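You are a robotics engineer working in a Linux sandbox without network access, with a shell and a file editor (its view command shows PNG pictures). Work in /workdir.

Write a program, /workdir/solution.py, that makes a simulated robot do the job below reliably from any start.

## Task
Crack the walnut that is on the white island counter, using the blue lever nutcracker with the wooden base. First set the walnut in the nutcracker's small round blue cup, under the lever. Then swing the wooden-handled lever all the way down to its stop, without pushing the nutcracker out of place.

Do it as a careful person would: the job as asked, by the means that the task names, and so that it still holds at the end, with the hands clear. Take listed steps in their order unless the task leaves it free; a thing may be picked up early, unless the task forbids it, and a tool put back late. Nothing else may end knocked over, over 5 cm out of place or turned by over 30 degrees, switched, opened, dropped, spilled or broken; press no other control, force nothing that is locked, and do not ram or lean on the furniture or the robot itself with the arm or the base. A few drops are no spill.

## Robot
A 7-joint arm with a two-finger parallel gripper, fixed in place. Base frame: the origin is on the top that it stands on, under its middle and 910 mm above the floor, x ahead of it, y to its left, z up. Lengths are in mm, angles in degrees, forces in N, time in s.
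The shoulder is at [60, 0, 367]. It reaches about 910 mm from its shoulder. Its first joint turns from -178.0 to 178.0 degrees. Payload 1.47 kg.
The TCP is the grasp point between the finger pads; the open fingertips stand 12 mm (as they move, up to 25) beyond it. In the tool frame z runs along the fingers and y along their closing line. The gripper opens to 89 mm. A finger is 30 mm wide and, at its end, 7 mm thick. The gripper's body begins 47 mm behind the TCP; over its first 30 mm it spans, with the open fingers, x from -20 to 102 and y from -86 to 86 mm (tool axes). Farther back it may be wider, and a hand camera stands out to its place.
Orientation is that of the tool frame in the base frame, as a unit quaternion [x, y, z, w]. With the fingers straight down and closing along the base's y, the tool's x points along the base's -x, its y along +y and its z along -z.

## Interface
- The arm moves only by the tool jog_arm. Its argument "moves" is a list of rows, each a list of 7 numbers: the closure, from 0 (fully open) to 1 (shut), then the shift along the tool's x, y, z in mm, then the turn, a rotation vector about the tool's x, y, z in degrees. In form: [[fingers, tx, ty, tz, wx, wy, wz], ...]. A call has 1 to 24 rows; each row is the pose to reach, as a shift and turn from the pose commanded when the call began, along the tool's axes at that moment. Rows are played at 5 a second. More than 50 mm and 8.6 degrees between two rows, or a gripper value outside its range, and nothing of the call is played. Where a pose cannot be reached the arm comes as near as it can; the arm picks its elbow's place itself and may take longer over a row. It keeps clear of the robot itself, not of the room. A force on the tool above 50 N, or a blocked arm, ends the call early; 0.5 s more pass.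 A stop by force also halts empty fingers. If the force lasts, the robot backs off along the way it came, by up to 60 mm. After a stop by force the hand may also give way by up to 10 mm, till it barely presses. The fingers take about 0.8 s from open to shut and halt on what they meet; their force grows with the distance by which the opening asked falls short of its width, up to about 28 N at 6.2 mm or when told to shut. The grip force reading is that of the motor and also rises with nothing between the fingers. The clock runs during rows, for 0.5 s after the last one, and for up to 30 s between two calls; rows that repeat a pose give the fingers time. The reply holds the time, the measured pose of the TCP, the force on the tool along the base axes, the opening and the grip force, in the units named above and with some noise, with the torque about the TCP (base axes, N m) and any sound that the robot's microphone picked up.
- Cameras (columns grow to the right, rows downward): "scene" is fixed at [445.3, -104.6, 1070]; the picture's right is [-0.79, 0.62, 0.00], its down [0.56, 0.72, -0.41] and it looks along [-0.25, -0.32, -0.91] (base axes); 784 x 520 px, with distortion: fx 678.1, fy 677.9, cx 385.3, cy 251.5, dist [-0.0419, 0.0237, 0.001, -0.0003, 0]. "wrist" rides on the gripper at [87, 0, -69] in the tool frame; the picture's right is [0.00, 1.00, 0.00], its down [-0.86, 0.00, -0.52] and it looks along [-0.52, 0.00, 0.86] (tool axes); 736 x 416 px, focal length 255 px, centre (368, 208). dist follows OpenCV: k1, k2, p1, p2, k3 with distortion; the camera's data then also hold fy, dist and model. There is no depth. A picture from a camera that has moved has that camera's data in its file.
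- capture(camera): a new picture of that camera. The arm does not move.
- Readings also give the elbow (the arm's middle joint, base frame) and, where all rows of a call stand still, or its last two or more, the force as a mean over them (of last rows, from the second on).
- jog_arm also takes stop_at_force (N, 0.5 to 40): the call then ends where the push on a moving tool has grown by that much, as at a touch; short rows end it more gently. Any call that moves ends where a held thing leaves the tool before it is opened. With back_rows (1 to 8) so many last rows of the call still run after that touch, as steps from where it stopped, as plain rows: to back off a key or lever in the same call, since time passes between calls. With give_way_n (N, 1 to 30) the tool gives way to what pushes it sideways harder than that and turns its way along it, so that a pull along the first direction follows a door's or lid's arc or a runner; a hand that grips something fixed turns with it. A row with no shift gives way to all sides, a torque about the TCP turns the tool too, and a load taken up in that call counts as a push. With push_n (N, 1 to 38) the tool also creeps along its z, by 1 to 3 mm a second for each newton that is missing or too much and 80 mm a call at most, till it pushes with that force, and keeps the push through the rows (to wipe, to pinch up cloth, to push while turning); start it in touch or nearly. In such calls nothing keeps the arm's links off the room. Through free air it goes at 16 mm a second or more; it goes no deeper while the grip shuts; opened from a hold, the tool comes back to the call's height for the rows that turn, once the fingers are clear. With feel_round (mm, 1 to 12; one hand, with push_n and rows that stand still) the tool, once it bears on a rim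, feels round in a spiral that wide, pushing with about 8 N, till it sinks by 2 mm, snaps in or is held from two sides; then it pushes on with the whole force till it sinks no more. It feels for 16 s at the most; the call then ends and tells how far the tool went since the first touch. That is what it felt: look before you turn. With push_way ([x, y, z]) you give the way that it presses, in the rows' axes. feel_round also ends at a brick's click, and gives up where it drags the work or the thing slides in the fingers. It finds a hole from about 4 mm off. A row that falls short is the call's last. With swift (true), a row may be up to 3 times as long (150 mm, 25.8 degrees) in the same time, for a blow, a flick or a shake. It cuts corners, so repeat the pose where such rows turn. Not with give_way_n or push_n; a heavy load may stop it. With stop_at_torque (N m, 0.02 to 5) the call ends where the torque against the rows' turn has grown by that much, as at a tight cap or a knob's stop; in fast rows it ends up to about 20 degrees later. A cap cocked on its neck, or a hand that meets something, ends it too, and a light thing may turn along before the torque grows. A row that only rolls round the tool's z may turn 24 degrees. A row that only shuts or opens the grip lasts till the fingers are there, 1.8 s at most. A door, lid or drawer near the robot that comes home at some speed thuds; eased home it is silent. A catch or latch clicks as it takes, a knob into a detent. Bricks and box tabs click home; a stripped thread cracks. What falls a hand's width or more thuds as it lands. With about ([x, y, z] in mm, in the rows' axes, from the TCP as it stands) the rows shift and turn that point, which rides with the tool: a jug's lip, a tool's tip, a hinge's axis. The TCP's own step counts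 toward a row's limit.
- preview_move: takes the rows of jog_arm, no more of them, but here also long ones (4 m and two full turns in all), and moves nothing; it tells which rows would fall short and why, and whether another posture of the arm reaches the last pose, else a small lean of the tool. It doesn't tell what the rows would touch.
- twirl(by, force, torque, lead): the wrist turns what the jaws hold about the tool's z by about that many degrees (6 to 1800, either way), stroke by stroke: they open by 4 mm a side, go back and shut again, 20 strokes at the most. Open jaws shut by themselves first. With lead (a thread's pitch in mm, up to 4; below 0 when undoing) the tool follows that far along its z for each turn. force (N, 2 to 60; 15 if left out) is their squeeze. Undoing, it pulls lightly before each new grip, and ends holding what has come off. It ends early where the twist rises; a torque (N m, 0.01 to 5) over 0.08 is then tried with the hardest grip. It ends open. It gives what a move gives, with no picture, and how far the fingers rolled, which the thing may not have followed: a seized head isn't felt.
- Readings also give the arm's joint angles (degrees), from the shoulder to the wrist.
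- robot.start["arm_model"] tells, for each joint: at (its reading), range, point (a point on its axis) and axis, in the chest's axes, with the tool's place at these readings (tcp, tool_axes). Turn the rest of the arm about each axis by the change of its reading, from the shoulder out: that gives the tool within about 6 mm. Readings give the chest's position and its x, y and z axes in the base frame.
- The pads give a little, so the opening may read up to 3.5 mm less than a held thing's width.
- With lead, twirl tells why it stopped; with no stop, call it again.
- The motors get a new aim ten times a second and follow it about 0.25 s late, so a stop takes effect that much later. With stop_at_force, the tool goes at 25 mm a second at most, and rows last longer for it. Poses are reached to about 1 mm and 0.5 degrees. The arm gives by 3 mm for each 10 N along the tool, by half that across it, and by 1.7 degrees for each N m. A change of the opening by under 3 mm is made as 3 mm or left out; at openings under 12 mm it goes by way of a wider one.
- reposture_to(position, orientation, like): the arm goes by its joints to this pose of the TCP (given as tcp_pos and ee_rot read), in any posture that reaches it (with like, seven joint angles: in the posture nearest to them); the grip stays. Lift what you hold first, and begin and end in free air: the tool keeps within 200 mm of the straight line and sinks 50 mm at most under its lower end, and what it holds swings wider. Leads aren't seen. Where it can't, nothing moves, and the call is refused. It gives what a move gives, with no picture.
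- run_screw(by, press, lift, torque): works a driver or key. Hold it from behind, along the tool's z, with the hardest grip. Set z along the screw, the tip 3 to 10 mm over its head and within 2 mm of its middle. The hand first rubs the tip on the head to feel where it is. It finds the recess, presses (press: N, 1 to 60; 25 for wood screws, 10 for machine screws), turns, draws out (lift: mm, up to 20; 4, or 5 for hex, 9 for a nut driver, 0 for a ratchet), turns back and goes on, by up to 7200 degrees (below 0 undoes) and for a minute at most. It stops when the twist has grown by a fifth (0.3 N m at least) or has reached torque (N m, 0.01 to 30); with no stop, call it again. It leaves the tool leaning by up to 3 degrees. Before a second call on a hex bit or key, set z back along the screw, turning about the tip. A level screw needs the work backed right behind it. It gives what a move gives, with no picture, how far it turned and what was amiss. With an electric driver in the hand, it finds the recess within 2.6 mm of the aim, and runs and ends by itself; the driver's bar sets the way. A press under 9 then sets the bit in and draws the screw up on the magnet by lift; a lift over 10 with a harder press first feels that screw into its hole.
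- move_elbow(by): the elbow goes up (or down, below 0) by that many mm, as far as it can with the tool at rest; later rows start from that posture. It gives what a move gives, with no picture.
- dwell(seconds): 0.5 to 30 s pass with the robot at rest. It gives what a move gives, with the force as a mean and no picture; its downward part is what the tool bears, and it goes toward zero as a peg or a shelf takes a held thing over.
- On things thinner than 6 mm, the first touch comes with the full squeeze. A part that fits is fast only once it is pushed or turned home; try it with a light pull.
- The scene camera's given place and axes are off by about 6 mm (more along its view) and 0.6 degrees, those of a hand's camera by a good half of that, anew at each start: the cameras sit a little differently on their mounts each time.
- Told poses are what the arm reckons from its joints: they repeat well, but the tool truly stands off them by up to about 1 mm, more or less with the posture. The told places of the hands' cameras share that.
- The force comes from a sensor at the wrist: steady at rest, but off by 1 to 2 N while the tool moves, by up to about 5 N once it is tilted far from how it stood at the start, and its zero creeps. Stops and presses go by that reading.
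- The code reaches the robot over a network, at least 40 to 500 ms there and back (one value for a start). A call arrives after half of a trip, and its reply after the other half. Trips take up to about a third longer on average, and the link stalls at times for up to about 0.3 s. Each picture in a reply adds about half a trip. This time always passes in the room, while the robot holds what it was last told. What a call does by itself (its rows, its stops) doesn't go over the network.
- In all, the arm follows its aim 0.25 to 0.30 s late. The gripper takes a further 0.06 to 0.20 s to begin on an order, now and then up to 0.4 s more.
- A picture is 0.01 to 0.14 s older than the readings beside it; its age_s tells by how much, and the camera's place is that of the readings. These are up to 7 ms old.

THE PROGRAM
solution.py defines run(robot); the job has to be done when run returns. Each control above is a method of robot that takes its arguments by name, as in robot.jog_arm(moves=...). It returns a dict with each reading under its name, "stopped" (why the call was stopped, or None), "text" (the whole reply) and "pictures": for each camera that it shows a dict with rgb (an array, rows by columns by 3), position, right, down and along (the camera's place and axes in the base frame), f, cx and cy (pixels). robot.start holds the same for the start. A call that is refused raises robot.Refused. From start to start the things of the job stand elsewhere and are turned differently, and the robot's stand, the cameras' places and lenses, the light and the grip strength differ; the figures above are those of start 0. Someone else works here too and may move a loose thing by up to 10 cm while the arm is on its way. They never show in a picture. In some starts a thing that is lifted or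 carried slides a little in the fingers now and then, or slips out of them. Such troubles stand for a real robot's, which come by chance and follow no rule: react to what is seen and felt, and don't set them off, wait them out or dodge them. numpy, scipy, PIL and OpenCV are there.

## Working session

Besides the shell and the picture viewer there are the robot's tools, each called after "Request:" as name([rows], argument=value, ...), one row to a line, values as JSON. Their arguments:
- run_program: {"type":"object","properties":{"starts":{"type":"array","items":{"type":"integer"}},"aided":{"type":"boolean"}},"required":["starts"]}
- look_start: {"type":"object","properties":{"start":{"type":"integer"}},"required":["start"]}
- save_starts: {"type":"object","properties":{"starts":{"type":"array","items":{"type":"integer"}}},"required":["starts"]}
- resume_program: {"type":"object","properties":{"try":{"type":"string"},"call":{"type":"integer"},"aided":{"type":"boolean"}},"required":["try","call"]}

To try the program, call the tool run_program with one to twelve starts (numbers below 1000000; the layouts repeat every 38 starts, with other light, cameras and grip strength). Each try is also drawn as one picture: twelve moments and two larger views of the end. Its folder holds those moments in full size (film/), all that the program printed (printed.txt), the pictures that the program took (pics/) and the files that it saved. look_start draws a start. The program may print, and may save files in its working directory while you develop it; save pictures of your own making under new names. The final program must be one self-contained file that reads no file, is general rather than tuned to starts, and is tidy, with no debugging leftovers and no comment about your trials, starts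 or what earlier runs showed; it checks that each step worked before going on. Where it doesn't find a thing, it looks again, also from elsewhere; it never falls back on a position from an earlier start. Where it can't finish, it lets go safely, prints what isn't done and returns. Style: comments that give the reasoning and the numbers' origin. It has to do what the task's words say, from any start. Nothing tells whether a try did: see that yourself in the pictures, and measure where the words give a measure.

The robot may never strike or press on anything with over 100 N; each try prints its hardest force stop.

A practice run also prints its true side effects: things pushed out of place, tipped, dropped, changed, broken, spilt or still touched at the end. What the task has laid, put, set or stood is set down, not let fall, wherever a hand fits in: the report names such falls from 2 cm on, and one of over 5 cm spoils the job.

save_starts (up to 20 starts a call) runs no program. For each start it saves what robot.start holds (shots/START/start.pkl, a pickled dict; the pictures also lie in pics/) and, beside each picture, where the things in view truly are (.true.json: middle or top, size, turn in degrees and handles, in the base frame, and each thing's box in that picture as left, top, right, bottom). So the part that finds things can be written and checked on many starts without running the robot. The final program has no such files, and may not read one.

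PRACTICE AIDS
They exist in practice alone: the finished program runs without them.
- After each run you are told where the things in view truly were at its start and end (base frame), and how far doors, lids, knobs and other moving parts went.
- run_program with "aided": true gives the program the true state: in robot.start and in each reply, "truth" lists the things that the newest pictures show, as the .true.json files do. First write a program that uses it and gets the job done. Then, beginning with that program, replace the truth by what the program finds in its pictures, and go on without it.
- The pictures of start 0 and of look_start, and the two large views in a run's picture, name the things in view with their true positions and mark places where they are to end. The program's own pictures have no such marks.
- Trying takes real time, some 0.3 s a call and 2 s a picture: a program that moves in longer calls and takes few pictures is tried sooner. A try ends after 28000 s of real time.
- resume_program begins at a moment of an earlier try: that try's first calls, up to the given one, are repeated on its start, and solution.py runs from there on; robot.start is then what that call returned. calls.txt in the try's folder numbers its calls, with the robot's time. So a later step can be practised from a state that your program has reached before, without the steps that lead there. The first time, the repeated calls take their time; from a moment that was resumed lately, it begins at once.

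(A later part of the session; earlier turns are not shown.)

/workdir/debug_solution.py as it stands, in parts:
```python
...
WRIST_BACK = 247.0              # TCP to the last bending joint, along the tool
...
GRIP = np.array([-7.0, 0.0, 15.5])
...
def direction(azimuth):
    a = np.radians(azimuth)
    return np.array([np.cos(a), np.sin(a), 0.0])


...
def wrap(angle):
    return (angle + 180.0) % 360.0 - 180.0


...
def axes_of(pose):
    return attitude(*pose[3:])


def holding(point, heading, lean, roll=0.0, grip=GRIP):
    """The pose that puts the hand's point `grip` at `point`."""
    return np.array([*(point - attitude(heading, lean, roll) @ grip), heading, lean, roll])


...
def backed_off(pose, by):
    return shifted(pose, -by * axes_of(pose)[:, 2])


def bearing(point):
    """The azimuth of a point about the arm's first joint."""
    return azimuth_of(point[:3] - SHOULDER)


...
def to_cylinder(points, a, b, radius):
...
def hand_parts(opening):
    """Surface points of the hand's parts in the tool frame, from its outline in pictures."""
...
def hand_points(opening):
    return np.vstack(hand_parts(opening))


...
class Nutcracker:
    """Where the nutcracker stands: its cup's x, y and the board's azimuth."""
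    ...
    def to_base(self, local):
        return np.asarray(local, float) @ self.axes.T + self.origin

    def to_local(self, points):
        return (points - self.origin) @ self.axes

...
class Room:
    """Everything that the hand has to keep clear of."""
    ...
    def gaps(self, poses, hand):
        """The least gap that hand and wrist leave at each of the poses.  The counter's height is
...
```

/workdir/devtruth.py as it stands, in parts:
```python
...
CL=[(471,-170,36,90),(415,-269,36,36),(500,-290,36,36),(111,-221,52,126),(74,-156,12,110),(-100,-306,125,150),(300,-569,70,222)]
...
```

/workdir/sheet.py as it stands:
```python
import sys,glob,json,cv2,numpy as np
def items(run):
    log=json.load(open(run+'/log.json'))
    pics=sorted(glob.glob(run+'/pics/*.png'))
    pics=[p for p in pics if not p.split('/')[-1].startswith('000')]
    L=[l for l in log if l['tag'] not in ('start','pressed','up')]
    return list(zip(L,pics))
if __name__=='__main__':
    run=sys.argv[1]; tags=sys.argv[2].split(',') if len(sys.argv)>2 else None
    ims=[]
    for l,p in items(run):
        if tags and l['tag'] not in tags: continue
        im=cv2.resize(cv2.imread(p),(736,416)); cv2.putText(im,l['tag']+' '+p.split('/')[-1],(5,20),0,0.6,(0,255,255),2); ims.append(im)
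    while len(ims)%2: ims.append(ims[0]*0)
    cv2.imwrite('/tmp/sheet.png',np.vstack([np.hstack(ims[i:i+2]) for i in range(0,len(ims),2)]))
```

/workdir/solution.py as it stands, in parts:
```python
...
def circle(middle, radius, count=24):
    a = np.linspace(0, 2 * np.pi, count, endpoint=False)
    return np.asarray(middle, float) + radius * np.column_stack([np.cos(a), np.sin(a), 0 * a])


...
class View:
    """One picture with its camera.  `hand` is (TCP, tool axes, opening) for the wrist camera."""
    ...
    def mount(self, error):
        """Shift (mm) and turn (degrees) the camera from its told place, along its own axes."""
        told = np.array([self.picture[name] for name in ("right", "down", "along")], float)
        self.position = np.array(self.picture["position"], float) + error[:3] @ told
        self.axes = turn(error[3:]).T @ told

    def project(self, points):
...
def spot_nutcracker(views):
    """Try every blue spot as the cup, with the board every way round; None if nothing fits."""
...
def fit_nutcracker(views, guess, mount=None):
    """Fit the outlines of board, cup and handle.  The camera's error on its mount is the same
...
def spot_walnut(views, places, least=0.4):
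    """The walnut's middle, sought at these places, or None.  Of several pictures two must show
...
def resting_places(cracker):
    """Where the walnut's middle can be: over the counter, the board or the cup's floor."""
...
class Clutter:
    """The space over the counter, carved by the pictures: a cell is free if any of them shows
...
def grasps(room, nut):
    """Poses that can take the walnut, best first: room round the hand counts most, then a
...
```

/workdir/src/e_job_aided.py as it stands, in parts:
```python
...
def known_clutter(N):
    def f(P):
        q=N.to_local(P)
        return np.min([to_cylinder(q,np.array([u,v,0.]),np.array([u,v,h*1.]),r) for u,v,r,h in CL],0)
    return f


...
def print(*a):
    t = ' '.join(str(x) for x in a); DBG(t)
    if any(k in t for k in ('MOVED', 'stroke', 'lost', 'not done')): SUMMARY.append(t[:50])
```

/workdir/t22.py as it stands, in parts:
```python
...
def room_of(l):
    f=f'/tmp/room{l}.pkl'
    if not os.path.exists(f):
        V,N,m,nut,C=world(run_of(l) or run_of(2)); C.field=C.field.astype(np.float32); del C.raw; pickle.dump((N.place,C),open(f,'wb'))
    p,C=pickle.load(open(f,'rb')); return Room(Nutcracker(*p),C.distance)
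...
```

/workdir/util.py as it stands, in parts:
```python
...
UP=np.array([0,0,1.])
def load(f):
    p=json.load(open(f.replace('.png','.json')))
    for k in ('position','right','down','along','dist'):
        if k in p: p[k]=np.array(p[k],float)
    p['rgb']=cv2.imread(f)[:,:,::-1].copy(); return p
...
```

Request:
run_program(starts=[76,77,78,79,80,81,82,83,84,85,86,87])

```text
start 76: the program ran to its end; ended at 249 s after 135 calls; force stops 0; side effects: none; picture: runs/029_start76/film.png
truly, at the start (base frame, mm): walnut middle [141.0, -199.0, 15.0], turned -3.0 degrees; nutcracker anvil top [445.0, -403.0, 32.0], turned -135.0 degrees; nutcracker lever middle [406.0, -364.0, 204.0], turned to -0.0 degrees (shut 0.0, open 55.0); batter jug middle [518.0, -188.0, 63.0], turned -105.0 degrees
truly, at the end (base frame, mm): nutcracker anvil top [445.0, -403.0, 32.0], turned -135.0 degrees; nutcracker lever middle [406.0, -364.0, 204.0], turned to -0.0 degrees (shut 0.0, open 55.0); nutcracker middle [398.0, -355.0, 51.0], turned -135.0 degrees; batter jug middle [518.0, -188.0, 63.0], turned -105.0 degrees
truly, parts that move: nutcracker lever turns from 0 (shut) to 55 (open) degrees: -0 at the start, -0 to 55 on the way, -0 at the end; waffle iron lid turns from 0 (shut) to 102 (open) degrees: -0 at the start, -0 to -0 on the way, -0 at the end; citrus press lever turns from 0 (shut) to 55 (open) degrees: -0 at the start, -0 to -0 on the way, -0 at the end; napkin drawer slides from 0 (shut) to 316 (open) mm: 0 at the start, 0 to 0 on the way, 0 at the end; cookie mold drawer slides from 0 (shut) to 316 (open) mm: 0 at the start, 0 to 0 on the way, 0 at the end; ramekin drawer slides from 0 (shut) to 316 (open) mm: 0 at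 the start, 0 to 0 on the way, 0 at the end; waffle iron switch turns from 0 (shut) to 44 (open) degrees: -0 at the start, -0 to -0 on the way, -0 at the end
The walnut is cracked: the lever has been down to its stop.

start 77: the program ran to its end; ended at 150 s after 77 calls; force stops 0; side effects: none; picture: runs/029_start77/film.png
truly, at the start (base frame, mm): walnut middle [212.0, -308.0, 15.0], turned 178.0 degrees; nutcracker anvil top [446.0, -403.0, 32.0], turned -135.0 degrees; nutcracker lever middle [406.0, -364.0, 204.0], turned to -0.0 degrees (shut 0.0, open 55.0); batter jug middle [518.0, -188.0, 63.0], turned -105.0 degrees
truly, at the end (base frame, mm): nutcracker anvil top [446.0, -403.0, 32.0], turned -135.0 degrees; nutcracker lever middle [406.0, -364.0, 204.0], turned to -0.0 degrees (shut 0.0, open 55.0); nutcracker middle [398.0, -355.0, 51.0], turned -135.0 degrees; batter jug middle [518.0, -188.0, 63.0], turned -105.0 degrees
truly, parts that move: nutcracker lever turns from 0 (shut) to 55 (open) degrees: -0 at the start, -0 to 55 on the way, -0 at the end; waffle iron lid turns from 0 (shut) to 102 (open) degrees: -0 at the start, -0 to -0 on the way, -0 at the end; citrus press lever turns from 0 (shut) to 55 (open) degrees: -0 at the start, -0 to -0 on the way, -0 at the end; napkin drawer slides from 0 (shut) to 316 (open) mm: 0 at the start, 0 to 0 on the way, 0 at the end; cookie mold drawer slides from 0 (shut) to 316 (open) mm: 0 at the start, 0 to 0 on the way, 0 at the end; waffle iron switch turns from 0 (shut) to 44 (open) degrees: -0 at the start, -0 to -0 on the way, -0 at the end
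The walnut is cracked: the lever has been down to its stop.

start 78: the program ran to its end; ended at 166 s after 85 calls; force stops 0; side effects: none; picture: runs/029_start78/film.png
truly, at the start (base frame, mm): walnut middle [120.0, -211.0, 15.0], turned -93.0 degrees; nutcracker anvil top [446.0, -403.0, 32.0], turned -135.0 degrees; nutcracker lever middle [406.0, -364.0, 204.0], turned to -0.0 degrees (shut 0.0, open 55.0); citrus press lever middle [193.0, 293.0, 339.0], turned to -0.0 degrees (shut 0.0, open 55.0)
truly, at the end (base frame, mm): nutcracker anvil top [446.0, -403.0, 32.0], turned -135.0 degrees; nutcracker lever middle [406.0, -364.0, 204.0], turned to -0.0 degrees (shut 0.0, open 55.0); nutcracker middle [398.0, -355.0, 51.0], turned -135.0 degrees; batter jug middle [518.0, -188.0, 63.0], turned -105.0 degrees
truly, parts that move: nutcracker lever turns from 0 (shut) to 55 (open) degrees: -0 at the start, -0 to 55 on the way, -0 at the end; citrus press lever turns from 0 (shut) to 55 (open) degrees: -0 at the start, -0 to -0 on the way, -0 at the end; waffle iron lid turns from 0 (shut) to 102 (open) degrees: -0 at the start, -0 to -0 on the way, -0 at the end; cookie mold drawer slides from 0 (shut) to 316 (open) mm: 0 at the start, 0 to 0 on the way, 0 at the end; napkin drawer slides from 0 (shut) to 316 (open) mm: 0 at the start, 0 to 0 on the way, 0 at the end; ramekin drawer slides from 0 (shut) to 316 (open) mm: 0 at the start, 0 to 0 on the way, 0 at the end; waffle iron switch turns from 0 (shut) to 44 (open) degrees: -0 at the start, -0 to -0 on the way, -0 at the end
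The walnut is cracked: the lever has been down to its stop.

start 79: the program ran to its end; ended at 147 s after 77 calls; force stops 0; side effects: none; picture: runs/029_start79/film.png
truly, at the start (base frame, mm): walnut middle [93.0, -196.0, 15.0], turned -85.0 degrees; nutcracker anvil top [446.0, -403.0, 32.0], turned -135.0 degrees; nutcracker lever middle [406.0, -364.0, 204.0], turned to -0.0 degrees (shut 0.0, open 55.0); batter jug middle [518.0, -188.0, 63.0], turned -105.0 degrees; nutcracker middle [398.0, -355.0, 51.0], turned -135.0 degrees
truly, at the end (base frame, mm): nutcracker anvil top [446.0, -403.0, 32.0], turned -135.0 degrees; nutcracker lever middle [406.0, -364.0, 204.0], turned to -0.0 degrees (shut 0.0, open 55.0); nutcracker middle [398.0, -355.0, 51.0], turned -135.0 degrees; batter jug middle [518.0, -188.0, 63.0], turned -105.0 degrees
truly, parts that move: nutcracker lever turns from 0 (shut) to 55 (open) degrees: -0 at the start, -0 to 55 on the way, -0 at the end; waffle iron lid turns from 0 (shut) to 102 (open) degrees: -0 at the start, -0 to -0 on the way, -0 at the end; citrus press lever turns from 0 (shut) to 55 (open) degrees: -0 at the start, -0 to -0 on the way, -0 at the end; cookie mold drawer slides from 0 (shut) to 316 (open) mm: 0 at the start, 0 to 0 on the way, 0 at the end; napkin drawer slides from 0 (shut) to 316 (open) mm: 0 at the start, 0 to 0 on the way, 0 at the end; ramekin drawer slides from 0 (shut) to 316 (open) mm: 0 at the start, 0 to 0 on the way, 0 at the end; waffle iron switch turns from 0 (shut) to 44 (open) degrees: -0 at the start, -0 to -0 on the way, -0 at the end
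The walnut is cracked: the lever has been down to its stop.

start 80: the program ran to its end; ended at 210 s after 118 calls; force stops 0; side effects: none; picture: runs/029_start80/film.png
truly, at the start (base frame, mm): walnut middle [77.0, -159.0, 15.0], turned -134.0 degrees; nutcracker anvil top [30.0, -600.0, 32.0], turned 180.0 degrees; nutcracker lever middle [30.0, -544.0, 204.0], turned to -0.0 degrees (shut 0.0, open 55.0)
truly, at the end (base frame, mm): nutcracker anvil top [30.0, -600.0, 32.0], turned 180.0 degrees; nutcracker lever middle [30.0, -544.0, 204.0], turned to -0.0 degrees (shut 0.0, open 55.0); nutcracker middle [30.0, -533.0, 51.0], turned 180.0 degrees; batter jug middle [233.0, -500.0, 63.0], turned -150.0 degrees
truly, parts that move: nutcracker lever turns from 0 (shut) to 55 (open) degrees: -0 at the start, -0 to 55 on the way, -0 at the end; citrus press lever turns from 0 (shut) to 55 (open) degrees: -0 at the start, -0 to -0 on the way, -0 at the end; cookie mold drawer slides from 0 (shut) to 316 (open) mm: 0 at the start, 0 to 0 on the way, 0 at the end; napkin drawer slides from 0 (shut) to 316 (open) mm: 0 at the start, 0 to 0 on the way, 0 at the end; waffle iron switch turns from 0 (shut) to 44 (open) degrees: -0 at the start, -0 to -0 on the way, -0 at the end; waffle iron lid turns from 0 (shut) to 102 (open) degrees: -0 at the start, -0 to -0 on the way, -0 at the end
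The walnut is cracked: the lever has been down to its stop.

start 81: the program ran to its end; ended at 150 s after 77 calls; force stops 0; side effects: none; picture: runs/029_start81/film.png
truly, at the start (base frame, mm): walnut middle [248.0, -212.0, 15.0], turned 33.0 degrees; nutcracker anvil top [446.0, -403.0, 32.0], turned -135.0 degrees; nutcracker lever middle [406.0, -364.0, 204.0], turned to -0.0 degrees (shut 0.0, open 55.0)
truly, at the end (base frame, mm): nutcracker anvil top [446.0, -403.0, 32.0], turned -135.0 degrees; nutcracker lever middle [406.0, -364.0, 204.0], turned to -0.0 degrees (shut 0.0, open 55.0); nutcracker middle [398.0, -355.0, 51.0], turned -135.0 degrees; batter jug middle [518.0, -188.0, 63.0], turned -105.0 degrees
truly, parts that move: nutcracker lever turns from 0 (shut) to 55 (open) degrees: -0 at the start, -0 to 55 on the way, -0 at the end; waffle iron lid turns from 0 (shut) to 102 (open) degrees: -0 at the start, -0 to -0 on the way, -0 at the end; citrus press lever turns from 0 (shut) to 55 (open) degrees: -0 at the start, -0 to -0 on the way, -0 at the end; napkin drawer slides from 0 (shut) to 316 (open) mm: 0 at the start, 0 to 0 on the way, 0 at the end; cookie mold drawer slides from 0 (shut) to 316 (open) mm: 0 at the start, 0 to 0 on the way, 0 at the end; waffle iron switch turns from 0 (shut) to 44 (open) degrees: -0 at the start, -0 to -0 on the way, -0 at the end
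The walnut is cracked: the lever has been down to its stop.

start 82: the program ran to its end; ended at 257 s after 128 calls; force stops 0; side effects: none; picture: runs/029_start82/film.png
truly, at the start (base frame, mm): walnut middle [155.0, -276.0, 15.0], turned 43.0 degrees; nutcracker anvil top [481.0, -438.0, 32.0], turned -135.0 degrees; nutcracker lever middle [442.0, -399.0, 204.0], turned to -0.0 degrees (shut 0.0, open 55.0); batter jug middle [554.0, -224.0, 63.0], turned -105.0 degrees
truly, at the end (base frame, mm): nutcracker anvil top [481.0, -438.0, 32.0], turned -135.0 degrees; nutcracker lever middle [442.0, -399.0, 204.0], turned to -0.0 degrees (shut 0.0, open 55.0); nutcracker middle [433.0, -391.0, 51.0], turned -135.0 degrees; batter jug middle [554.0, -224.0, 63.0], turned -105.0 degrees
truly, parts that move: nutcracker lever turns from 0 (shut) to 55 (open) degrees: -0 at the start, -0 to 55 on the way, -0 at the end; citrus press lever turns from 0 (shut) to 55 (open) degrees: -0 at the start, -0 to -0 on the way, -0 at the end; cookie mold drawer slides from 0 (shut) to 316 (open) mm: 0 at the start, 0 to 0 on the way, 0 at the end; napkin drawer slides from 0 (shut) to 316 (open) mm: 0 at the start, 0 to 0 on the way, 0 at the end; waffle iron switch turns from 0 (shut) to 44 (open) degrees: -0 at the start, -0 to -0 on the way, -0 at the end; waffle iron lid turns from 0 (shut) to 102 (open) degrees: -0 at the start, -0 to -0 on the way, -0 at the end
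The walnut is cracked: the lever has been down to its stop.

start 83: the program ran to its end; ended at 152 s after 77 calls; force stops 0; side effects: none; picture: runs/029_start83/film.png
truly, at the start (base frame, mm): walnut middle [163.0, -277.0, 15.0], turned -18.0 degrees; nutcracker anvil top [445.0, -403.0, 32.0], turned -135.0 degrees; nutcracker lever middle [406.0, -364.0, 204.0], turned to -0.0 degrees (shut 0.0, open 55.0)
truly, at the end (base frame, mm): nutcracker anvil top [446.0, -403.0, 32.0], turned -135.0 degrees; nutcracker lever middle [406.0, -364.0, 204.0], turned to -0.0 degrees (shut 0.0, open 55.0); nutcracker middle [398.0, -355.0, 51.0], turned -135.0 degrees; batter jug middle [518.0, -188.0, 63.0], turned -105.0 degrees
truly, parts that move: nutcracker lever turns from 0 (shut) to 55 (open) degrees: -0 at the start, -0 to 55 on the way, -0 at the end; waffle iron lid turns from 0 (shut) to 102 (open) degrees: -0 at the start, -0 to -0 on the way, -0 at the end; citrus press lever turns from 0 (shut) to 55 (open) degrees: -0 at the start, -0 to -0 on the way, -0 at the end; cookie mold drawer slides from 0 (shut) to 316 (open) mm: 0 at the start, 0 to 0 on the way, 0 at the end; napkin drawer slides from 0 (shut) to 316 (open) mm: 0 at the start, 0 to 0 on the way, 0 at the end; waffle iron switch turns from 0 (shut) to 44 (open) degrees: -0 at the start, -0 to -0 on the way, -0 at the end
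The walnut is cracked: the lever has been down to its stop.

start 84: the program ran to its end; ended at 154 s after 85 calls; force stops 0; side effects: none; picture: runs/029_start84/film.png
truly, at the start (base frame, mm): walnut middle [143.0, -298.0, 15.0], turned -54.0 degrees; nutcracker anvil top [446.0, -403.0, 32.0], turned -135.0 degrees; nutcracker lever middle [406.0, -364.0, 204.0], turned to -0.0 degrees (shut 0.0, open 55.0)
truly, at the end (base frame, mm): nutcracker anvil top [446.0, -403.0, 32.0], turned -135.0 degrees; nutcracker lever middle [406.0, -364.0, 204.0], turned to -0.0 degrees (shut 0.0, open 55.0); nutcracker middle [398.0, -355.0, 51.0], turned -135.0 degrees; batter jug middle [518.0, -188.0, 63.0], turned -105.0 degrees
truly, parts that move: nutcracker lever turns from 0 (shut) to 55 (open) degrees: -0 at the start, -0 to 55 on the way, -0 at the end; waffle iron lid turns from 0 (shut) to 102 (open) degrees: -0 at the start, -0 to -0 on the way, -0 at the end; citrus press lever turns from 0 (shut) to 55 (open) degrees: -0 at the start, -0 to -0 on the way, -0 at the end; cookie mold drawer slides from 0 (shut) to 316 (open) mm: 0 at the start, 0 to 0 on the way, 0 at the end; napkin drawer slides from 0 (shut) to 316 (open) mm: 0 at the start, 0 to 0 on the way, 0 at the end; waffle iron switch turns from 0 (shut) to 44 (open) degrees: -0 at the start, -0 to -0 on the way, -0 at the end
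The walnut is cracked: the lever has been down to its stop.

start 85: the program ran to its end; ended at 152 s after 77 calls; force stops 0; side effects: none; picture: runs/029_start85/film.png
truly, at the start (base frame, mm): walnut middle [240.0, -293.0, 15.0], turned -163.0 degrees; nutcracker anvil top [481.0, -438.0, 32.0], turned -135.0 degrees; nutcracker lever middle [442.0, -399.0, 204.0], turned to -0.0 degrees (shut 0.0, open 55.0)
truly, at the end (base frame, mm): nutcracker anvil top [481.0, -438.0, 32.0], turned -135.0 degrees; nutcracker lever middle [442.0, -399.0, 204.0], turned to -0.0 degrees (shut 0.0, open 55.0); nutcracker middle [433.0, -391.0, 51.0], turned -135.0 degrees; batter jug middle [554.0, -224.0, 63.0], turned -105.0 degrees
truly, parts that move: nutcracker lever turns from 0 (shut) to 55 (open) degrees: -0 at the start, -0 to 55 on the way, -0 at the end; citrus press lever turns from 0 (shut) to 55 (open) degrees: -0 at the start, -0 to -0 on the way, -0 at the end; napkin drawer slides from 0 (shut) to 316 (open) mm: 0 at the start, 0 to 0 on the way, 0 at the end; cookie mold drawer slides from 0 (shut) to 316 (open) mm: 0 at the start, 0 to 0 on the way, 0 at the end; waffle iron switch turns from 0 (shut) to 44 (open) degrees: -0 at the start, -0 to -0 on the way, -0 at the end; waffle iron lid turns from 0 (shut) to 102 (open) degrees: -0 at the start, -0 to -0 on the way, -0 at the end
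The walnut is cracked: the lever has been down to its stop.

start 86: the program ran to its end; ended at 171 s after 89 calls; force stops 0; side effects: none; picture: runs/029_start86/film.png
truly, at the start (base frame, mm): walnut middle [175.0, -4.0, 15.0], turned -100.0 degrees; nutcracker anvil top [446.0, -403.0, 32.0], turned -135.0 degrees; nutcracker lever middle [406.0, -364.0, 204.0], turned to -0.0 degrees (shut 0.0, open 55.0); citrus press lever middle [193.0, 293.0, 339.0], turned to -0.0 degrees (shut 0.0, open 55.0)
truly, at the end (base frame, mm): nutcracker anvil top [446.0, -403.0, 32.0], turned -135.0 degrees; nutcracker lever middle [406.0, -364.0, 204.0], turned to -0.0 degrees (shut 0.0, open 55.0); nutcracker middle [398.0, -355.0, 51.0], turned -135.0 degrees; batter jug middle [518.0, -188.0, 63.0], turned -105.0 degrees
truly, parts that move: nutcracker lever turns from 0 (shut) to 55 (open) degrees: -0 at the start, -0 to 55 on the way, -0 at the end; citrus press lever turns from 0 (shut) to 55 (open) degrees: -0 at the start, -0 to -0 on the way, -0 at the end; waffle iron lid turns from 0 (shut) to 102 (open) degrees: -0 at the start, -0 to -0 on the way, -0 at the end; cookie mold drawer slides from 0 (shut) to 316 (open) mm: 0 at the start, 0 to 0 on the way, 0 at the end; napkin drawer slides from 0 (shut) to 316 (open) mm: 0 at the start, 0 to 0 on the way, 0 at the end; waffle iron switch turns from 0 (shut) to 44 (open) degrees: -0 at the start, -0 to -0 on the way, -0 at the end
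The walnut is cracked: the lever has been down to its stop.

start 87: the program ran to its end; ended at 79 s after 40 calls; force stops 0; side effects: nutcracker lever was not taken as far as it goes; picture: runs/029_start87/film.png
truly, at the start (base frame, mm): walnut middle [228.0, -69.0, 15.0], turned -117.0 degrees; nutcracker anvil top [445.0, -403.0, 32.0], turned -135.0 degrees; nutcracker lever middle [406.0, -364.0, 204.0], turned to -0.0 degrees (shut 0.0, open 55.0); canister lid middle [636.0, 212.0, 202.0], turned -45.0 degrees
truly, at the end (base frame, mm): walnut middle [196.0, -3.0, 15.0], turned -118.0 degrees; nutcracker anvil top [445.0, -403.0, 32.0], turned -135.0 degrees; nutcracker lever middle [406.0, -364.0, 204.0], turned to -0.0 degrees (shut 0.0, open 55.0); nutcracker middle [398.0, -355.0, 51.0], turned -135.0 degrees; batter jug middle [518.0, -188.0, 63.0], turned -105.0 degrees; waffle iron switch middle [661.0, -371.0, 27.0], turned to -0.0 degrees (shut 0.0, open 44.0); waffle iron lid middle [733.0, -257.0, 92.0], turned to -0.0 degrees (shut 0.0, open 102.0)
truly, parts that move: nutcracker lever turns from 0 (shut) to 55 (open) degrees: -0 at the start, -0 to -0 on the way, -0 at the end; citrus press lever turns from 0 (shut) to 55 (open) degrees: -0 at the start, -0 to -0 on the way, -0 at the end; waffle iron lid turns from 0 (shut) to 102 (open) degrees: -0 at the start, -0 to -0 on the way, -0 at the end; napkin drawer slides from 0 (shut) to 316 (open) mm: 0 at the start, 0 to 0 on the way, 0 at the end; cookie mold drawer slides from 0 (shut) to 316 (open) mm: 0 at the start, 0 to 0 on the way, 0 at the end; waffle iron switch turns from 0 (shut) to 44 (open) degrees: -0 at the start, -0 to -0 on the way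, -0 at the end
Not done, the walnut is not cracked: the hand cannot get at the walnut where it lies.
```

View /workdir/runs/029_start87/film.png

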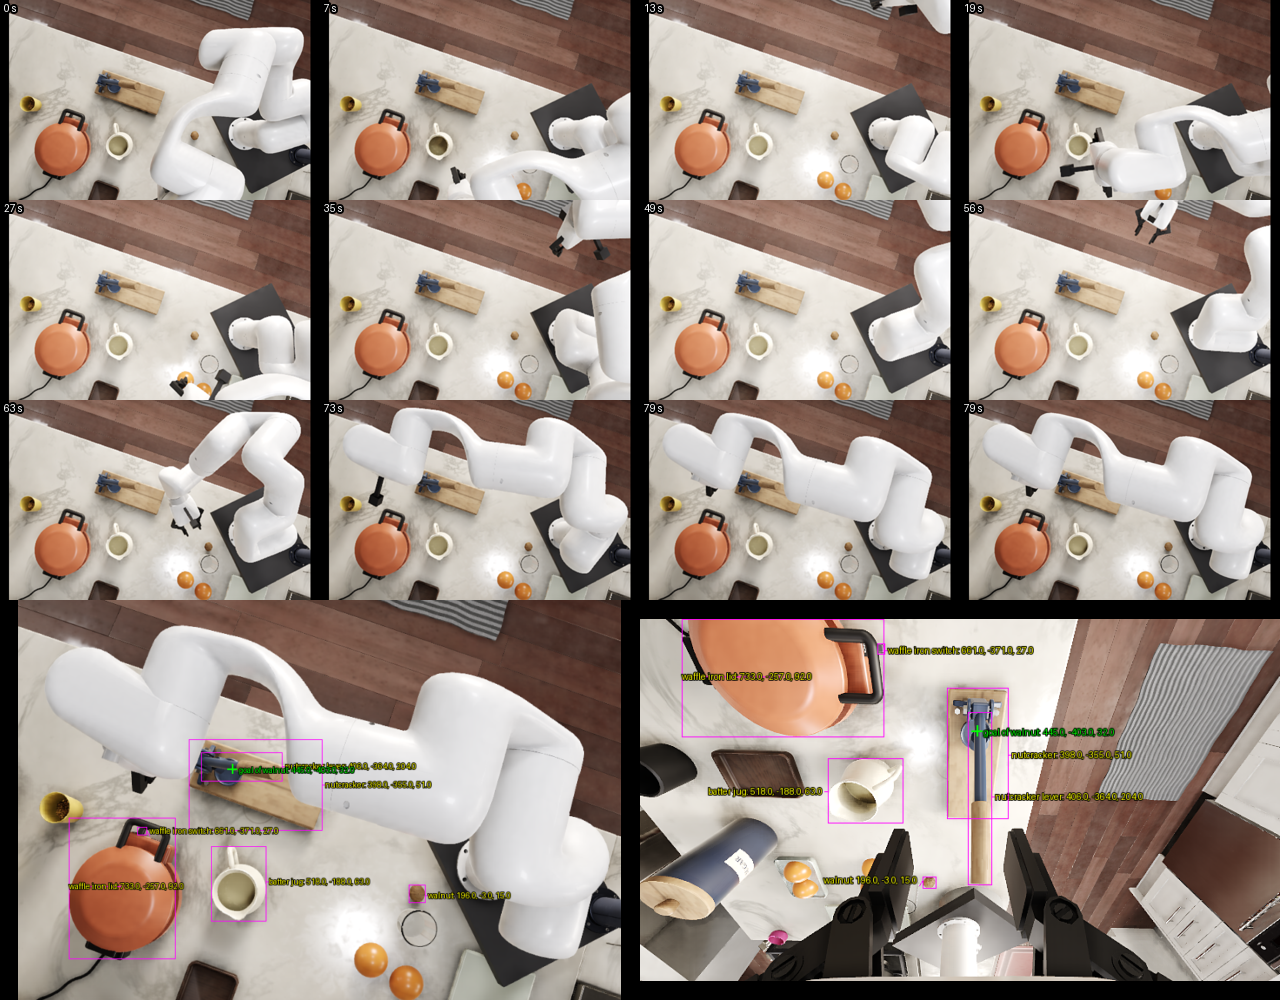

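```bash
cd /workdir; cat runs/029_start87/calls.txt | tr '\n' ';'; ls runs/029_start87/pics; cat rl.py; cat devtruth.py
```

```text
1 2.6 s jog_arm;2 6.9 s reposture_to;3 7.9 s jog_arm;4 8.0 s capture;5 12.6 s jog_arm;6 12.7 s capture;7 15.4 s jog_arm;8 15.5 s capture;9 17.4 s jog_arm;10 17.5 s capture;11 19.4 s jog_arm;12 19.5 s capture;13 22.2 s jog_arm;14 22.3 s capture;15 27.2 s jog_arm;16 27.3 s capture;17 30.0 s jog_arm;18 30.1 s capture;19 32.0 s jog_arm;20 32.1 s capture;21 35.1 s jog_arm;22 35.1 s capture;23 40.1 s jog_arm;24 41.0 s reposture_to;25 45.2 s jog_arm;26 48.9 s jog_arm;27 51.0 s preview_move;28 56.4 s jog_arm;29 59.2 s jog_arm;30 59.3 s capture;31 63.4 s jog_arm;32 63.5 s capture;33 65.1 s jog_arm;34 65.2 s capture;35 66.7 s jog_arm;36 68.4 s preview_move;37 73.4 s jog_arm;38 76.0 s jog_arm;39 77.4 s reposture_to;40 79.2 s jog_arm;000_scene.json
000_scene.png
000_wrist.json
000_wrist.png
005_wrist.json
005_wrist.png
008_wrist.json
008_wrist.png
010_wrist.json
010_wrist.png
012_wrist.json
012_wrist.png
015_wrist.json
015_wrist.png
017_wrist.json
017_wrist.png
020_wrist.json
020_wrist.png
022_wrist.json
022_wrist.png
024_wrist.json
024_wrist.png
027_wrist.json
027_wrist.png
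038_wrist.json
038_wrist.png
041_wrist.json
041_wrist.png
043_wrist.json
043_wrist.png
"""Reload the views of an unaided try."""
import numpy as np, solution as S
from solution import *
from util import load
from sheet import items
S.DBG=lambda *a:None
def views(run,idx=None):
    out=[]
    for k,(l,p) in enumerate(items(run)):
        if idx is None or k in idx:
            v=View(load(p),(np.array(l['tcp']),Rotation.from_quat(l['rot']).as_matrix(),l['width'])); v.mount(np.array(l['mount'])); out.append(v)
    return out
def world(run,idx=range(1,10)):
    V=views(run,idx); N,m=fit_nutcracker(V,spot_nutcracker(V)); nut=spot_walnut(V,resting_places(N)); return V,N,m,nut,Clutter(V,N,nut)
def draw(C,name='/tmp/s.png'):
    h=(C.raw*np.arange(1,C.raw.shape[2]+1)).max(2)*6.
    im=cv2.applyColorMap(np.uint8(h/300*255),cv2.COLORMAP_JET); im[h==0]=255
    im=cv2.resize(im.transpose(1,0,2)[::-1],None,fx=4,fy=4,interpolation=cv2.INTER_NEAREST)
    P=lambda x,y:(int((x-C.corner[0])/6*4),int(im.shape[0]-(y-C.corner[1])/6*4))
    for v in range(-800,901,200):
        cv2.line(im,P(v,-850),P(v,850),(180,)*3); cv2.line(im,P(-800,v),P(900,v),(180,)*3)
        cv2.putText(im,str(v),P(v,-700),0,.5,(0,0,0)); cv2.putText(im,str(v),P(-300,v),0,.5,(0,0,0))
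    a,b=P(-310,500),P(900,-760); im=im[a[1]:b[1],a[0]:b[0]]
    if name: cv2.imwrite(name,im)
    return im
import json,pickle,numpy as np
exec(open('src/a_geom.py').read())
def truth(s):
    T={}
    for c in ('scene','wrist'):
        for x in json.load(open(f'shots/{s}/pics/000_{c}.true.json'))['things']: T[x['name']]=x
    return T
def layout(s):
    T=truth(s%38); a=T.get('nutcracker anvil')
    if a is None:
        l=T['nutcracker lever']; ax=np.array(l['axis']); yaw=round(azimuth_of(ax)/45)*45-90; o=np.array(l['pivot'])+48*direction(yaw)
        N=Nutcracker(o[0],o[1],yaw)
    else: N=Nutcracker(*a['top'][:2],a['yaw']-90)
    return N,(np.array(T['walnut']['centre']) if 'walnut' in T else None),T.get('walnut',{}).get('yaw')
CL=[(471,-170,36,90),(415,-269,36,36),(500,-290,36,36),(111,-221,52,126),(74,-156,12,110),(-100,-306,125,150),(300,-569,70,222)]
def known_clutter(N):
    def f(P):
        q=N.to_local(P)
        return np.min([to_cylinder(q,np.array([u,v,0.]),np.array([u,v,h*1.]),r) for u,v,r,h in CL],0)
    return f
```

```bash
cd /workdir; cat util.py | head -30; python3 - <<'E'
import numpy as np,cv2
from util import load
from solution import *
ims=[]
for n in ('038','041','043'):
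    p=load(f'runs/029_start87/pics/{n}_wrist.png'); v=View(p); im=cv2.resize(p['rgb'][...,::-1].copy(),None,fx=4,fy=4,interpolation=cv2.INTER_CUBIC)
    for z,r in ((0,30),(90,36)):
        for q in v.project(circle([233,50,z],r,24)): cv2.circle(im,tuple(((q+.5)*4).astype(int)),2,(0,0,255),-1)
    c=((v.project(np.array([215,25,40.]))+.5)*4).astype(int); x=max(0,c[0]-320); y=max(0,c[1]-320)
    t=np.zeros((640,640,3),np.uint8); s=im[y:y+640,x:x+640]; t[:s.shape[0],:s.shape[1]]=s; ims.append(t)
cv2.imwrite('/tmp/g.png',np.hstack(ims[:2]))
E
```

```text
import json,cv2,numpy as np,pickle,glob
UP=np.array([0,0,1.])
def load(f):
    p=json.load(open(f.replace('.png','.json')))
    for k in ('position','right','down','along','dist'):
        if k in p: p[k]=np.array(p[k],float)
    p['rgb']=cv2.imread(f)[:,:,::-1].copy(); return p
def proj(p,X):
    X=np.asarray(X,float); d=X-p['position']
    z=d@p['along']; x=d@p['right']/z; y=d@p['down']/z
    if 'dist' in p:
        k1,k2,p1,p2,k3=p['dist']; r=x*x+y*y; g=1+k1*r+k2*r*r+k3*r**3
        x,y=x*g+2*p1*x*y+p2*(r+2*x*x),y*g+p1*(r+2*y*y)+2*p2*x*y
    return np.stack([p['f']*x+p['cx'],p.get('fy',p['f'])*y+p['cy']],-1)
def rect(p,o,a,b,ar,br,s=4,grid=10):
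    A=np.arange(ar[0],ar[1],1/s);B=np.arange(br[1],br[0],-1/s)
    X=o+A[None,:,None]*a+B[:,None,None]*b
    uv=proj(p,X).astype(np.float32)
    im=cv2.remap(p['rgb'],uv[...,0],uv[...,1],cv2.INTER_CUBIC)[:,:,::-1]
    im=((im/255.)**0.7*255).astype(np.uint8).copy()
    ov=im.copy()
    for x in range(int(np.ceil(ar[0]/grid))*grid,ar[1],grid):
        c=int((x-ar[0])*s); cv2.line(ov,(c,0),(c,im.shape[0]),(0,0,255) if x%(5*grid)==0 else (0,200,0),1)
        if x%(2*grid)==0: cv2.putText(im,str(x),(c+2,12),0,0.4,(0,0,200),1);cv2.putText(ov,str(x),(c+2,12),0,0.4,(0,0,200),1)
    for y in range(int(np.ceil(br[0]/grid))*grid,br[1],grid):
        c=int((br[1]-y)*s); cv2.line(ov,(0,c),(im.shape[1],c),(0,0,255) if y%(5*grid)==0 else (0,200,0),1)
        if y%(2*grid)==0: cv2.putText(im,str(y),(2,c-2),0,0.4,(0,0,200),1);cv2.putText(ov,str(y),(2,c-2),0,0.4,(0,0,200),1)
    return cv2.addWeighted(im,0.65,ov,0.35,0)
```

View /tmp/g.png

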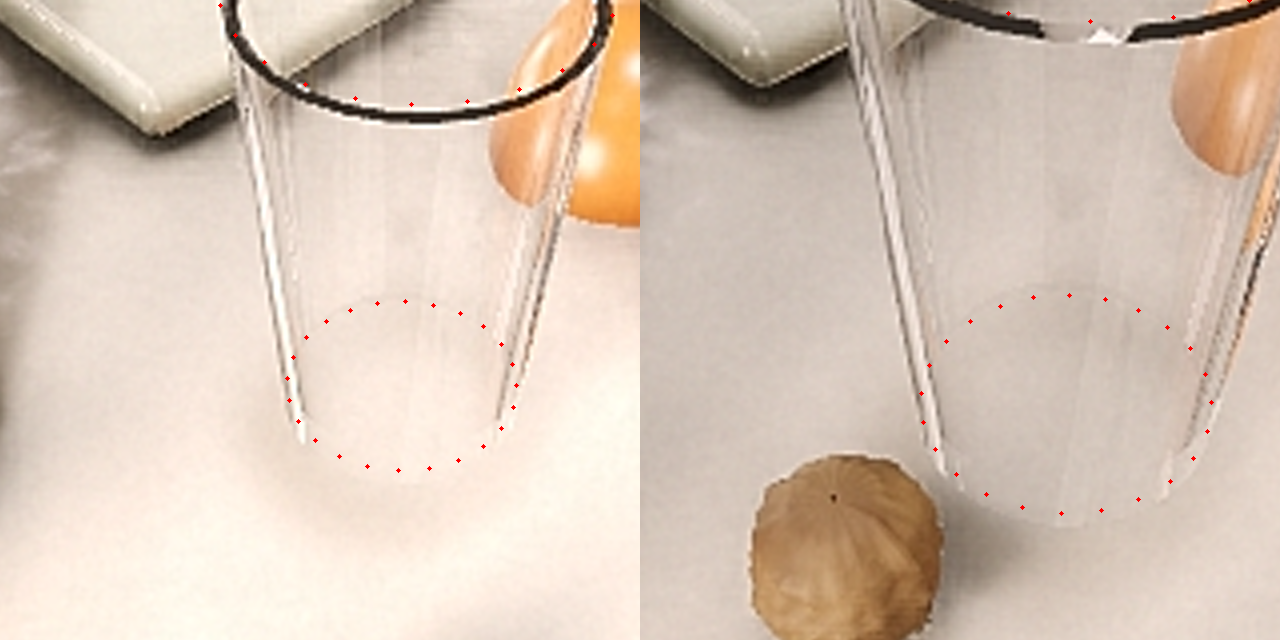

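```bash
cd /workdir; export OMP_NUM_THREADS=1; cat > t27.py <<'E'
import sys,json,glob
from t22 import *
from util import load
def true_clutter(N):
    g=N.to_base([471,-170,0]); kc=known_clutter(N)
    import devtruth
    def f(P):
        q=N.to_local(P)
        rest=np.min([to_cylinder(q,np.array([u,v,0.]),np.array([u,v,h*1.]),r) for u,v,r,h in devtruth.CL[1:]],0)
        rad=np.linalg.norm((P-g)[:,:2],axis=1)-(30+6*np.clip(P[:,2]/88,0,1)); ax=P[:,2]-89
        return np.minimum(rest,np.hypot(np.maximum(rad,0),np.maximum(ax,0))+np.minimum(np.maximum(rad,ax),0))
    return f
def best(R,w,opening,grip,rolls=(0,)):
    hand=hand_points(opening)[::2]; out=[]
    for lean in (70,65,55,45,35,20,10,0):
      for roll in rolls:
        for t in range(-245,245,5):
            if abs(t)<50: continue
            p=holding(w,bearing(w)+t,lean,roll,grip=grip)
            if abs(t+wrap(bearing(w)-bearing(backed_off(p,WRIST_BACK))))>205: continue
            [g]=R.gaps([p],hand)
            if g>-8: out.append((min(g,*R.gaps([backed_off(p,d) for d in (25,55,100)],hand)),t,lean,roll))
    return max(out,default=(-9,0,0,0))
if __name__=='__main__':
    l=int(sys.argv[1]); R=room_of(l); N=R.cracker; tc=true_clutter(N); RT=Room(N,lambda P:2*tc(P))
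    g=N.to_base([471,-170,0]); print(g.round())
    for z in (10,30,60,85):
        print('z',z,'map radius by azimuth',[round(float(min(r for r in np.arange(20,80,.5) if R.clutter((g+r*direction(a)+z*UP)[None])[0]>0)),1) for a in range(120,331,30)])
    for y in (70,50,30,10,-10,-30):
        line=''
        for x in (155,170,185,200,215,230):
            w=np.array([x,y,15.])
            if tc(w[None])[0]<19: line+='%22s'%'.'; continue
            a=best(R,w,52,GRIP); b=best(RT,w,52,GRIP); c=best(RT,w,44,GRIP+[0,0,4])
            line+='%4d%4d%4d(%4d/%2d) '%(a[0],b[0],c[0],c[1],c[2])
        print('%4d'%y,line,flush=True)
E
(python3 t27.py 12 > /tmp/c0.txt & python3 t27.py 20 > /tmp/c1.txt; wait); cat /tmp/c0.txt /tmp/c1.txt
```

```text
[234.  52.   0.]
z 10 map radius by azimuth [43.5, 36.0, 31.5, 33.0, 33.0, 35.0, 35.5, 33.5]
z 30 map radius by azimuth [43.5, 36.0, 31.5, 33.0, 33.0, 35.0, 35.5, 33.5]
z 60 map radius by azimuth [36.5, 36.0, 31.5, 33.0, 33.0, 35.0, 35.5, 33.5]
z 85 map radius by azimuth [29.5, 30.0, 31.5, 33.0, 33.0, 35.0, 35.5, 33.5]
  70   -3  -1   1(-155/70)   -5  -2  -1( 220/70)   -7 -45  -9(   0/ 0)                      .                     .                     .
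  50   -4  -6  -5( 225/70)   -4  -4  -6(  80/70)                      .                     .                     .                     .
  30    0   0   2( 100/70)   -2  -4   0(  95/70)   -5  -9  -9(   0/ 0)                      .                     .                     .
  10    4   5   8( 125/70)    1   4   9( 110/70)   -1  -2   1( 100/70)   -3  -3  -2(  85/70)                      .                     .
 -10    8  10  14( 145/70)    7  16  20(-220/65)    4  10  14(-245/70)    3   7  12( 105/70)    6  12  14( 100/65)    8  21  21(  95/65) 
 -30   15  17  21( 160/65)   14  24  30( 155/65)    9  23  27(-205/65)   11  18  23( 150/65)   13  23  26( 115/65)   16  24  30( 110/65) 
[270.  14.   0.]
z 10 map radius by azimuth [36.0, 35.5, 37.0, 31.5, 31.5, 33.5, 31.0, 30.5]
z 30 map radius by azimuth [36.0, 35.5, 37.0, 31.5, 31.5, 33.5, 31.0, 30.5]
z 60 map radius by azimuth [36.0, 35.5, 37.0, 31.5, 31.5, 33.5, 31.0, 30.5]
z 85 map radius by azimuth [30.5, 30.5, 31.0, 31.5, 31.5, 33.5, 31.0, 30.5]
  70    1  12  14( 195/70)    1  14  16( 200/65)    1  18  19( 205/55)    1  16  20( 215/55)    1  12  16( 235/55)    1   9  12(-110/55) 
  50    1   8  12(-155/70)    0  10  14( 215/70)    0  14  17(-140/65)    0   7  12( 240/70)   -1   0   5(-110/70)    0   2   3( -65/35) 
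  30   -1   5   5( 225/70)   -1   6   8( 230/70)   -1   7  10( 235/70)    0   0   3(-110/70)   -4  -9  -6( -80/35)                      .
  10    0   0   0( 110/70)    0   2   4( 105/70)    1   4   7( 100/70)   -1  -1   1(  90/70)   -5 -15 -14( 180/10)                      .
 -10    2   4   6(-230/70)    6   7   9(-240/70)    6   7  14(-245/70)    1   2   6( 105/70)   -1  -5  -2(  85/70)                      .
 -30    7   8  12(-210/70)   10  12  14( 140/70)   10  18  21( 135/65)    6  11  15( 120/65)    1   5   9( 100/70)    3   4   6(  75/35) 
```

```bash
cd /workdir; export OMP_NUM_THREADS=1; cat > rl2.py <<'E'
"""Reload the views of a try without log."""
import glob,numpy as np,pickle
from solution import *
from util import load
CAM=np.array([[0,1,0],[-0.857,0,-0.515],[-0.515,0,0.857]])
def view(f,width=88.8):
    p=load(f); A=np.array([p['right'],p['down'],p['along']]); tool=A.T@CAM
    return View(p,(p['position']-tool@[87,0,-69],tool,width))
def world(run,idx=slice(2,11)):
    V=[view(f) for f in sorted(glob.glob(run+'/pics/*wrist.png'))[idx]]
    N,m=fit_nutcracker(V,spot_nutcracker(V)); nut=spot_walnut(V,resting_places(N)); return V,N,m,nut,Clutter(V,N,nut)
E
cat > t28.py <<'E'
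from t27 import *
import rl2
V,N,m,nut,C=rl2.world('runs/029_start87'); print(N.place,m.round(1),nut); pickle.dump((N.place,C),open('/tmp/room87.pkl','wb'))
R=Room(N,C.distance); g=np.array([233,49,0.]); tc=true_clutter(N); RT=Room(N,lambda P:2*tc(P))
for z in (10,30,60,85,100):
    print('z',z,'map radius by azimuth',[round(float(max([r for r in np.arange(0,70,.5) if R.clutter((g+r*direction(a)+z*UP)[None])[0]<0],default=0)),1) for a in range(120,331,30)])
for f in sorted(glob.glob('runs/029_start87/pics/*wrist.png'))[-3:]:
    v=rl2.view(f,52); v.mount(m); P=resting_places(N); print(spot_walnut([v],P[np.linalg.norm(P-nut,axis=1)<130]))
w=np.array([196,-3,15.])
print(len(grasps(R,w)),[(round(g[3]-bearing(w)),g[4],R.gaps([g],hand_points(52)).round(1)) for g in grasps(R,w)])
for o,gr in ((52,GRIP),(44,GRIP),(44,GRIP+[0,0,4])): print(o,gr,best(R,w,o,gr),best(RT,w,o,gr),best(R,w,o,gr,(-20,-10,10,20)))
E
python3 t28.py
```

```text
[ 446.35658244 -402.10662391  134.8310353 ] [-0.   1.3 -1.3  0.7  0.2 -0.1] [228.01062264 -69.10195573  15.        ]
z 10 map radius by azimuth [39.0, 34.5, 29.5, 29.5, 30.0, 31.5, 34.5, 34.0]
z 30 map radius by azimuth [39.0, 34.5, 29.5, 29.5, 30.0, 31.5, 34.5, 34.0]
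z 60 map radius by azimuth [35.5, 34.5, 29.5, 29.5, 30.0, 31.5, 34.5, 34.0]
z 85 map radius by azimuth [31.0, 27.5, 29.5, 29.5, 30.0, 31.5, 34.5, 34.0]
z 100 map radius by azimuth [23.5, 23.5, 26.0, 27.5, 30.0, 27.0, 31.0, 29.0]
[228.02605604 -69.76813689  15.        ]
[196.11983284  -3.21078968  15.        ]
[196.24392541  -2.92672032  15.        ]
0 []
52 [-7.   0.  15.5] (np.float64(0.6599678205268731), 100, 70, 0) (np.float64(4.054235836784443), 100, 70, 0) (np.float64(0.3196380126385941), 105, 65, -10)
44 [-7.   0.  15.5] (np.float64(0.9678715492934712), 110, 70, 0) (np.float64(5.491617462178269), 100, 70, 0) (np.float64(1.5299183899790285), 100, 65, -10)
44 [-7.   0.  19.5] (np.float64(2.2829247376586466), 100, 70, 0) (np.float64(7.033049996927879), 105, 70, 0) (np.float64(2.9339327405958784), 100, 70, 10)
```

```bash
cd /workdir; export OMP_NUM_THREADS=1; cat > t29.py <<'E'
from t27 import *
p,C=pickle.load(open('/tmp/room87.pkl','rb')); N=Nutcracker(*p); R=Room(N,C.distance); tc=true_clutter(N)
w=np.array([196,-3,15.])
parts=hand_parts(52); names='body flange box stalk cam cam2 pad+ rib+ inner+ outer+ crank+ pad- rib- inner- outer- crank-'.split()
for lean in (65,70,75,80):
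  for t in (90,95,100,105,110,120,135,150,165):
    g=holding(w,bearing(w)+t,lean); P=[q@axes_of(g).T+g[:3] for q in parts]
    f=lambda fn:min((round(float(fn(q).min()),1),n) for q,n in zip(P,names))
    print(lean,t,'robot',f(to_robot),'map',f(R.clutter),'true',f(tc),'floor',f(lambda q:q[:,2]),R.gaps([g],hand_points(52)).round(1))
E
python3 t29.py
```

```text
65 90 robot (2.8, 'crank-') map (5.2, 'pad+') true (8.3, 'pad+') floor (4.9, 'pad+') [2.6]
65 95 robot (5.8, 'crank-') map (2.5, 'pad+') true (5.7, 'pad+') floor (4.9, 'pad+') [1.3]
65 100 robot (8.6, 'crank-') map (-0.2, 'pad+') true (3.4, 'pad+') floor (4.9, 'pad+') [-0.1]
65 105 robot (11.4, 'crank-') map (-2.8, 'pad+') true (1.5, 'pad+') floor (4.9, 'pad+') [-1.4]
65 110 robot (14.0, 'crank-') map (-1.9, 'pad+') true (-0.0, 'pad+') floor (4.9, 'pad+') [-1.]
65 120 robot (25.1, 'crank-') map (-2.6, 'pad+') true (-1.4, 'pad+') floor (4.9, 'pad+') [-1.3]
65 135 robot (44.0, 'pad-') map (-4.2, 'rib+') true (-4.7, 'rib+') floor (4.9, 'pad+') [-2.1]
65 150 robot (46.6, 'pad-') map (-6.2, 'rib+') true (-5.3, 'rib+') floor (4.9, 'pad+') [-3.1]
65 165 robot (50.8, 'pad-') map (-13.5, 'outer+') true (-16.0, 'outer+') floor (4.9, 'pad+') [-6.8]
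70 90 robot (7.3, 'body') map (6.7, 'pad+') true (9.8, 'pad+') floor (1.4, 'box') [3.4]
70 95 robot (11.1, 'crank-') map (4.1, 'pad+') true (7.1, 'pad+') floor (1.4, 'box') [2.]
70 100 robot (13.9, 'crank-') map (1.3, 'pad+') true (4.8, 'pad+') floor (1.4, 'box') [0.7]
70 105 robot (16.5, 'crank-') map (-1.3, 'pad+') true (2.7, 'pad+') floor (1.4, 'box') [-0.6]
70 110 robot (18.8, 'crank-') map (-1.9, 'pad+') true (1.1, 'pad+') floor (1.4, 'box') [-1.]
70 120 robot (29.1, 'crank-') map (-2.0, 'pad+') true (-0.8, 'pad+') floor (1.4, 'box') [-1.]
70 135 robot (43.7, 'pad-') map (-4.2, 'rib+') true (-4.2, 'rib+') floor (1.4, 'box') [-2.1]
70 150 robot (46.5, 'pad-') map (-6.1, 'rib+') true (-5.3, 'rib+') floor (1.4, 'box') [-3.1]
70 165 robot (51.0, 'pad-') map (-13.7, 'outer+') true (-14.0, 'outer+') floor (1.4, 'box') [-6.9]
75 90 robot (7.6, 'body') map (8.4, 'pad+') true (11.3, 'pad+') floor (-8.3, 'box') [-41.3]
75 95 robot (13.6, 'body') map (5.7, 'pad+') true (8.7, 'pad+') floor (-8.3, 'box') [-41.3]
75 100 robot (18.8, 'body') map (3.0, 'pad+') true (6.2, 'pad+') floor (-8.3, 'box') [-41.3]
75 105 robot (21.9, 'crank-') map (0.3, 'pad+') true (4.1, 'pad+') floor (-8.3, 'box') [-41.3]
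75 110 robot (24.0, 'crank-') map (-1.6, 'pad+') true (2.3, 'pad+') floor (-8.3, 'box') [-41.3]
75 120 robot (33.5, 'crank-') map (-1.0, 'pad+') true (-0.0, 'pad+') floor (-8.3, 'box') [-41.3]
75 135 robot (43.5, 'pad-') map (-4.2, 'rib+') true (-3.7, 'rib+') floor (-8.3, 'box') [-41.3]
75 150 robot (46.6, 'pad-') map (-6.1, 'rib+') true (-5.2, 'rib+') floor (-8.3, 'box') [-41.3]
75 165 robot (51.5, 'pad-') map (-12.9, 'inner+') true (-12.1, 'outer+') floor (-8.3, 'box') [-41.3]
80 90 robot (8.3, 'body') map (10.1, 'pad+') true (13.0, 'pad+') floor (-17.8, 'box') [-88.9]
80 95 robot (15.8, 'body') map (7.4, 'pad+') true (10.3, 'pad+') floor (-17.8, 'box') [-88.9]
80 100 robot (21.8, 'body') map (4.7, 'pad+') true (7.8, 'pad+') floor (-17.8, 'box') [-88.9]
80 105 robot (26.6, 'body') map (2.0, 'pad+') true (5.5, 'pad+') floor (-17.8, 'box') [-88.9]
80 110 robot (29.5, 'crank-') map (-0.4, 'pad+') true (3.6, 'pad+') floor (-17.8, 'box') [-88.9]
80 120 robot (38.2, 'crank-') map (-0.3, 'pad+') true (0.9, 'pad+') floor (-17.8, 'box') [-88.9]
80 135 robot (43.5, 'pad-') map (-4.2, 'rib+') true (-3.0, 'rib+') floor (-17.8, 'box') [-88.9]
80 150 robot (47.0, 'pad-') map (-6.0, 'rib+') true (-5.0, 'rib+') floor (-17.8, 'box') [-88.9]
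80 165 robot (52.1, 'pad-') map (-12.4, 'inner+') true (-10.9, 'inner+') floor (-17.8, 'box') [-88.9]
```

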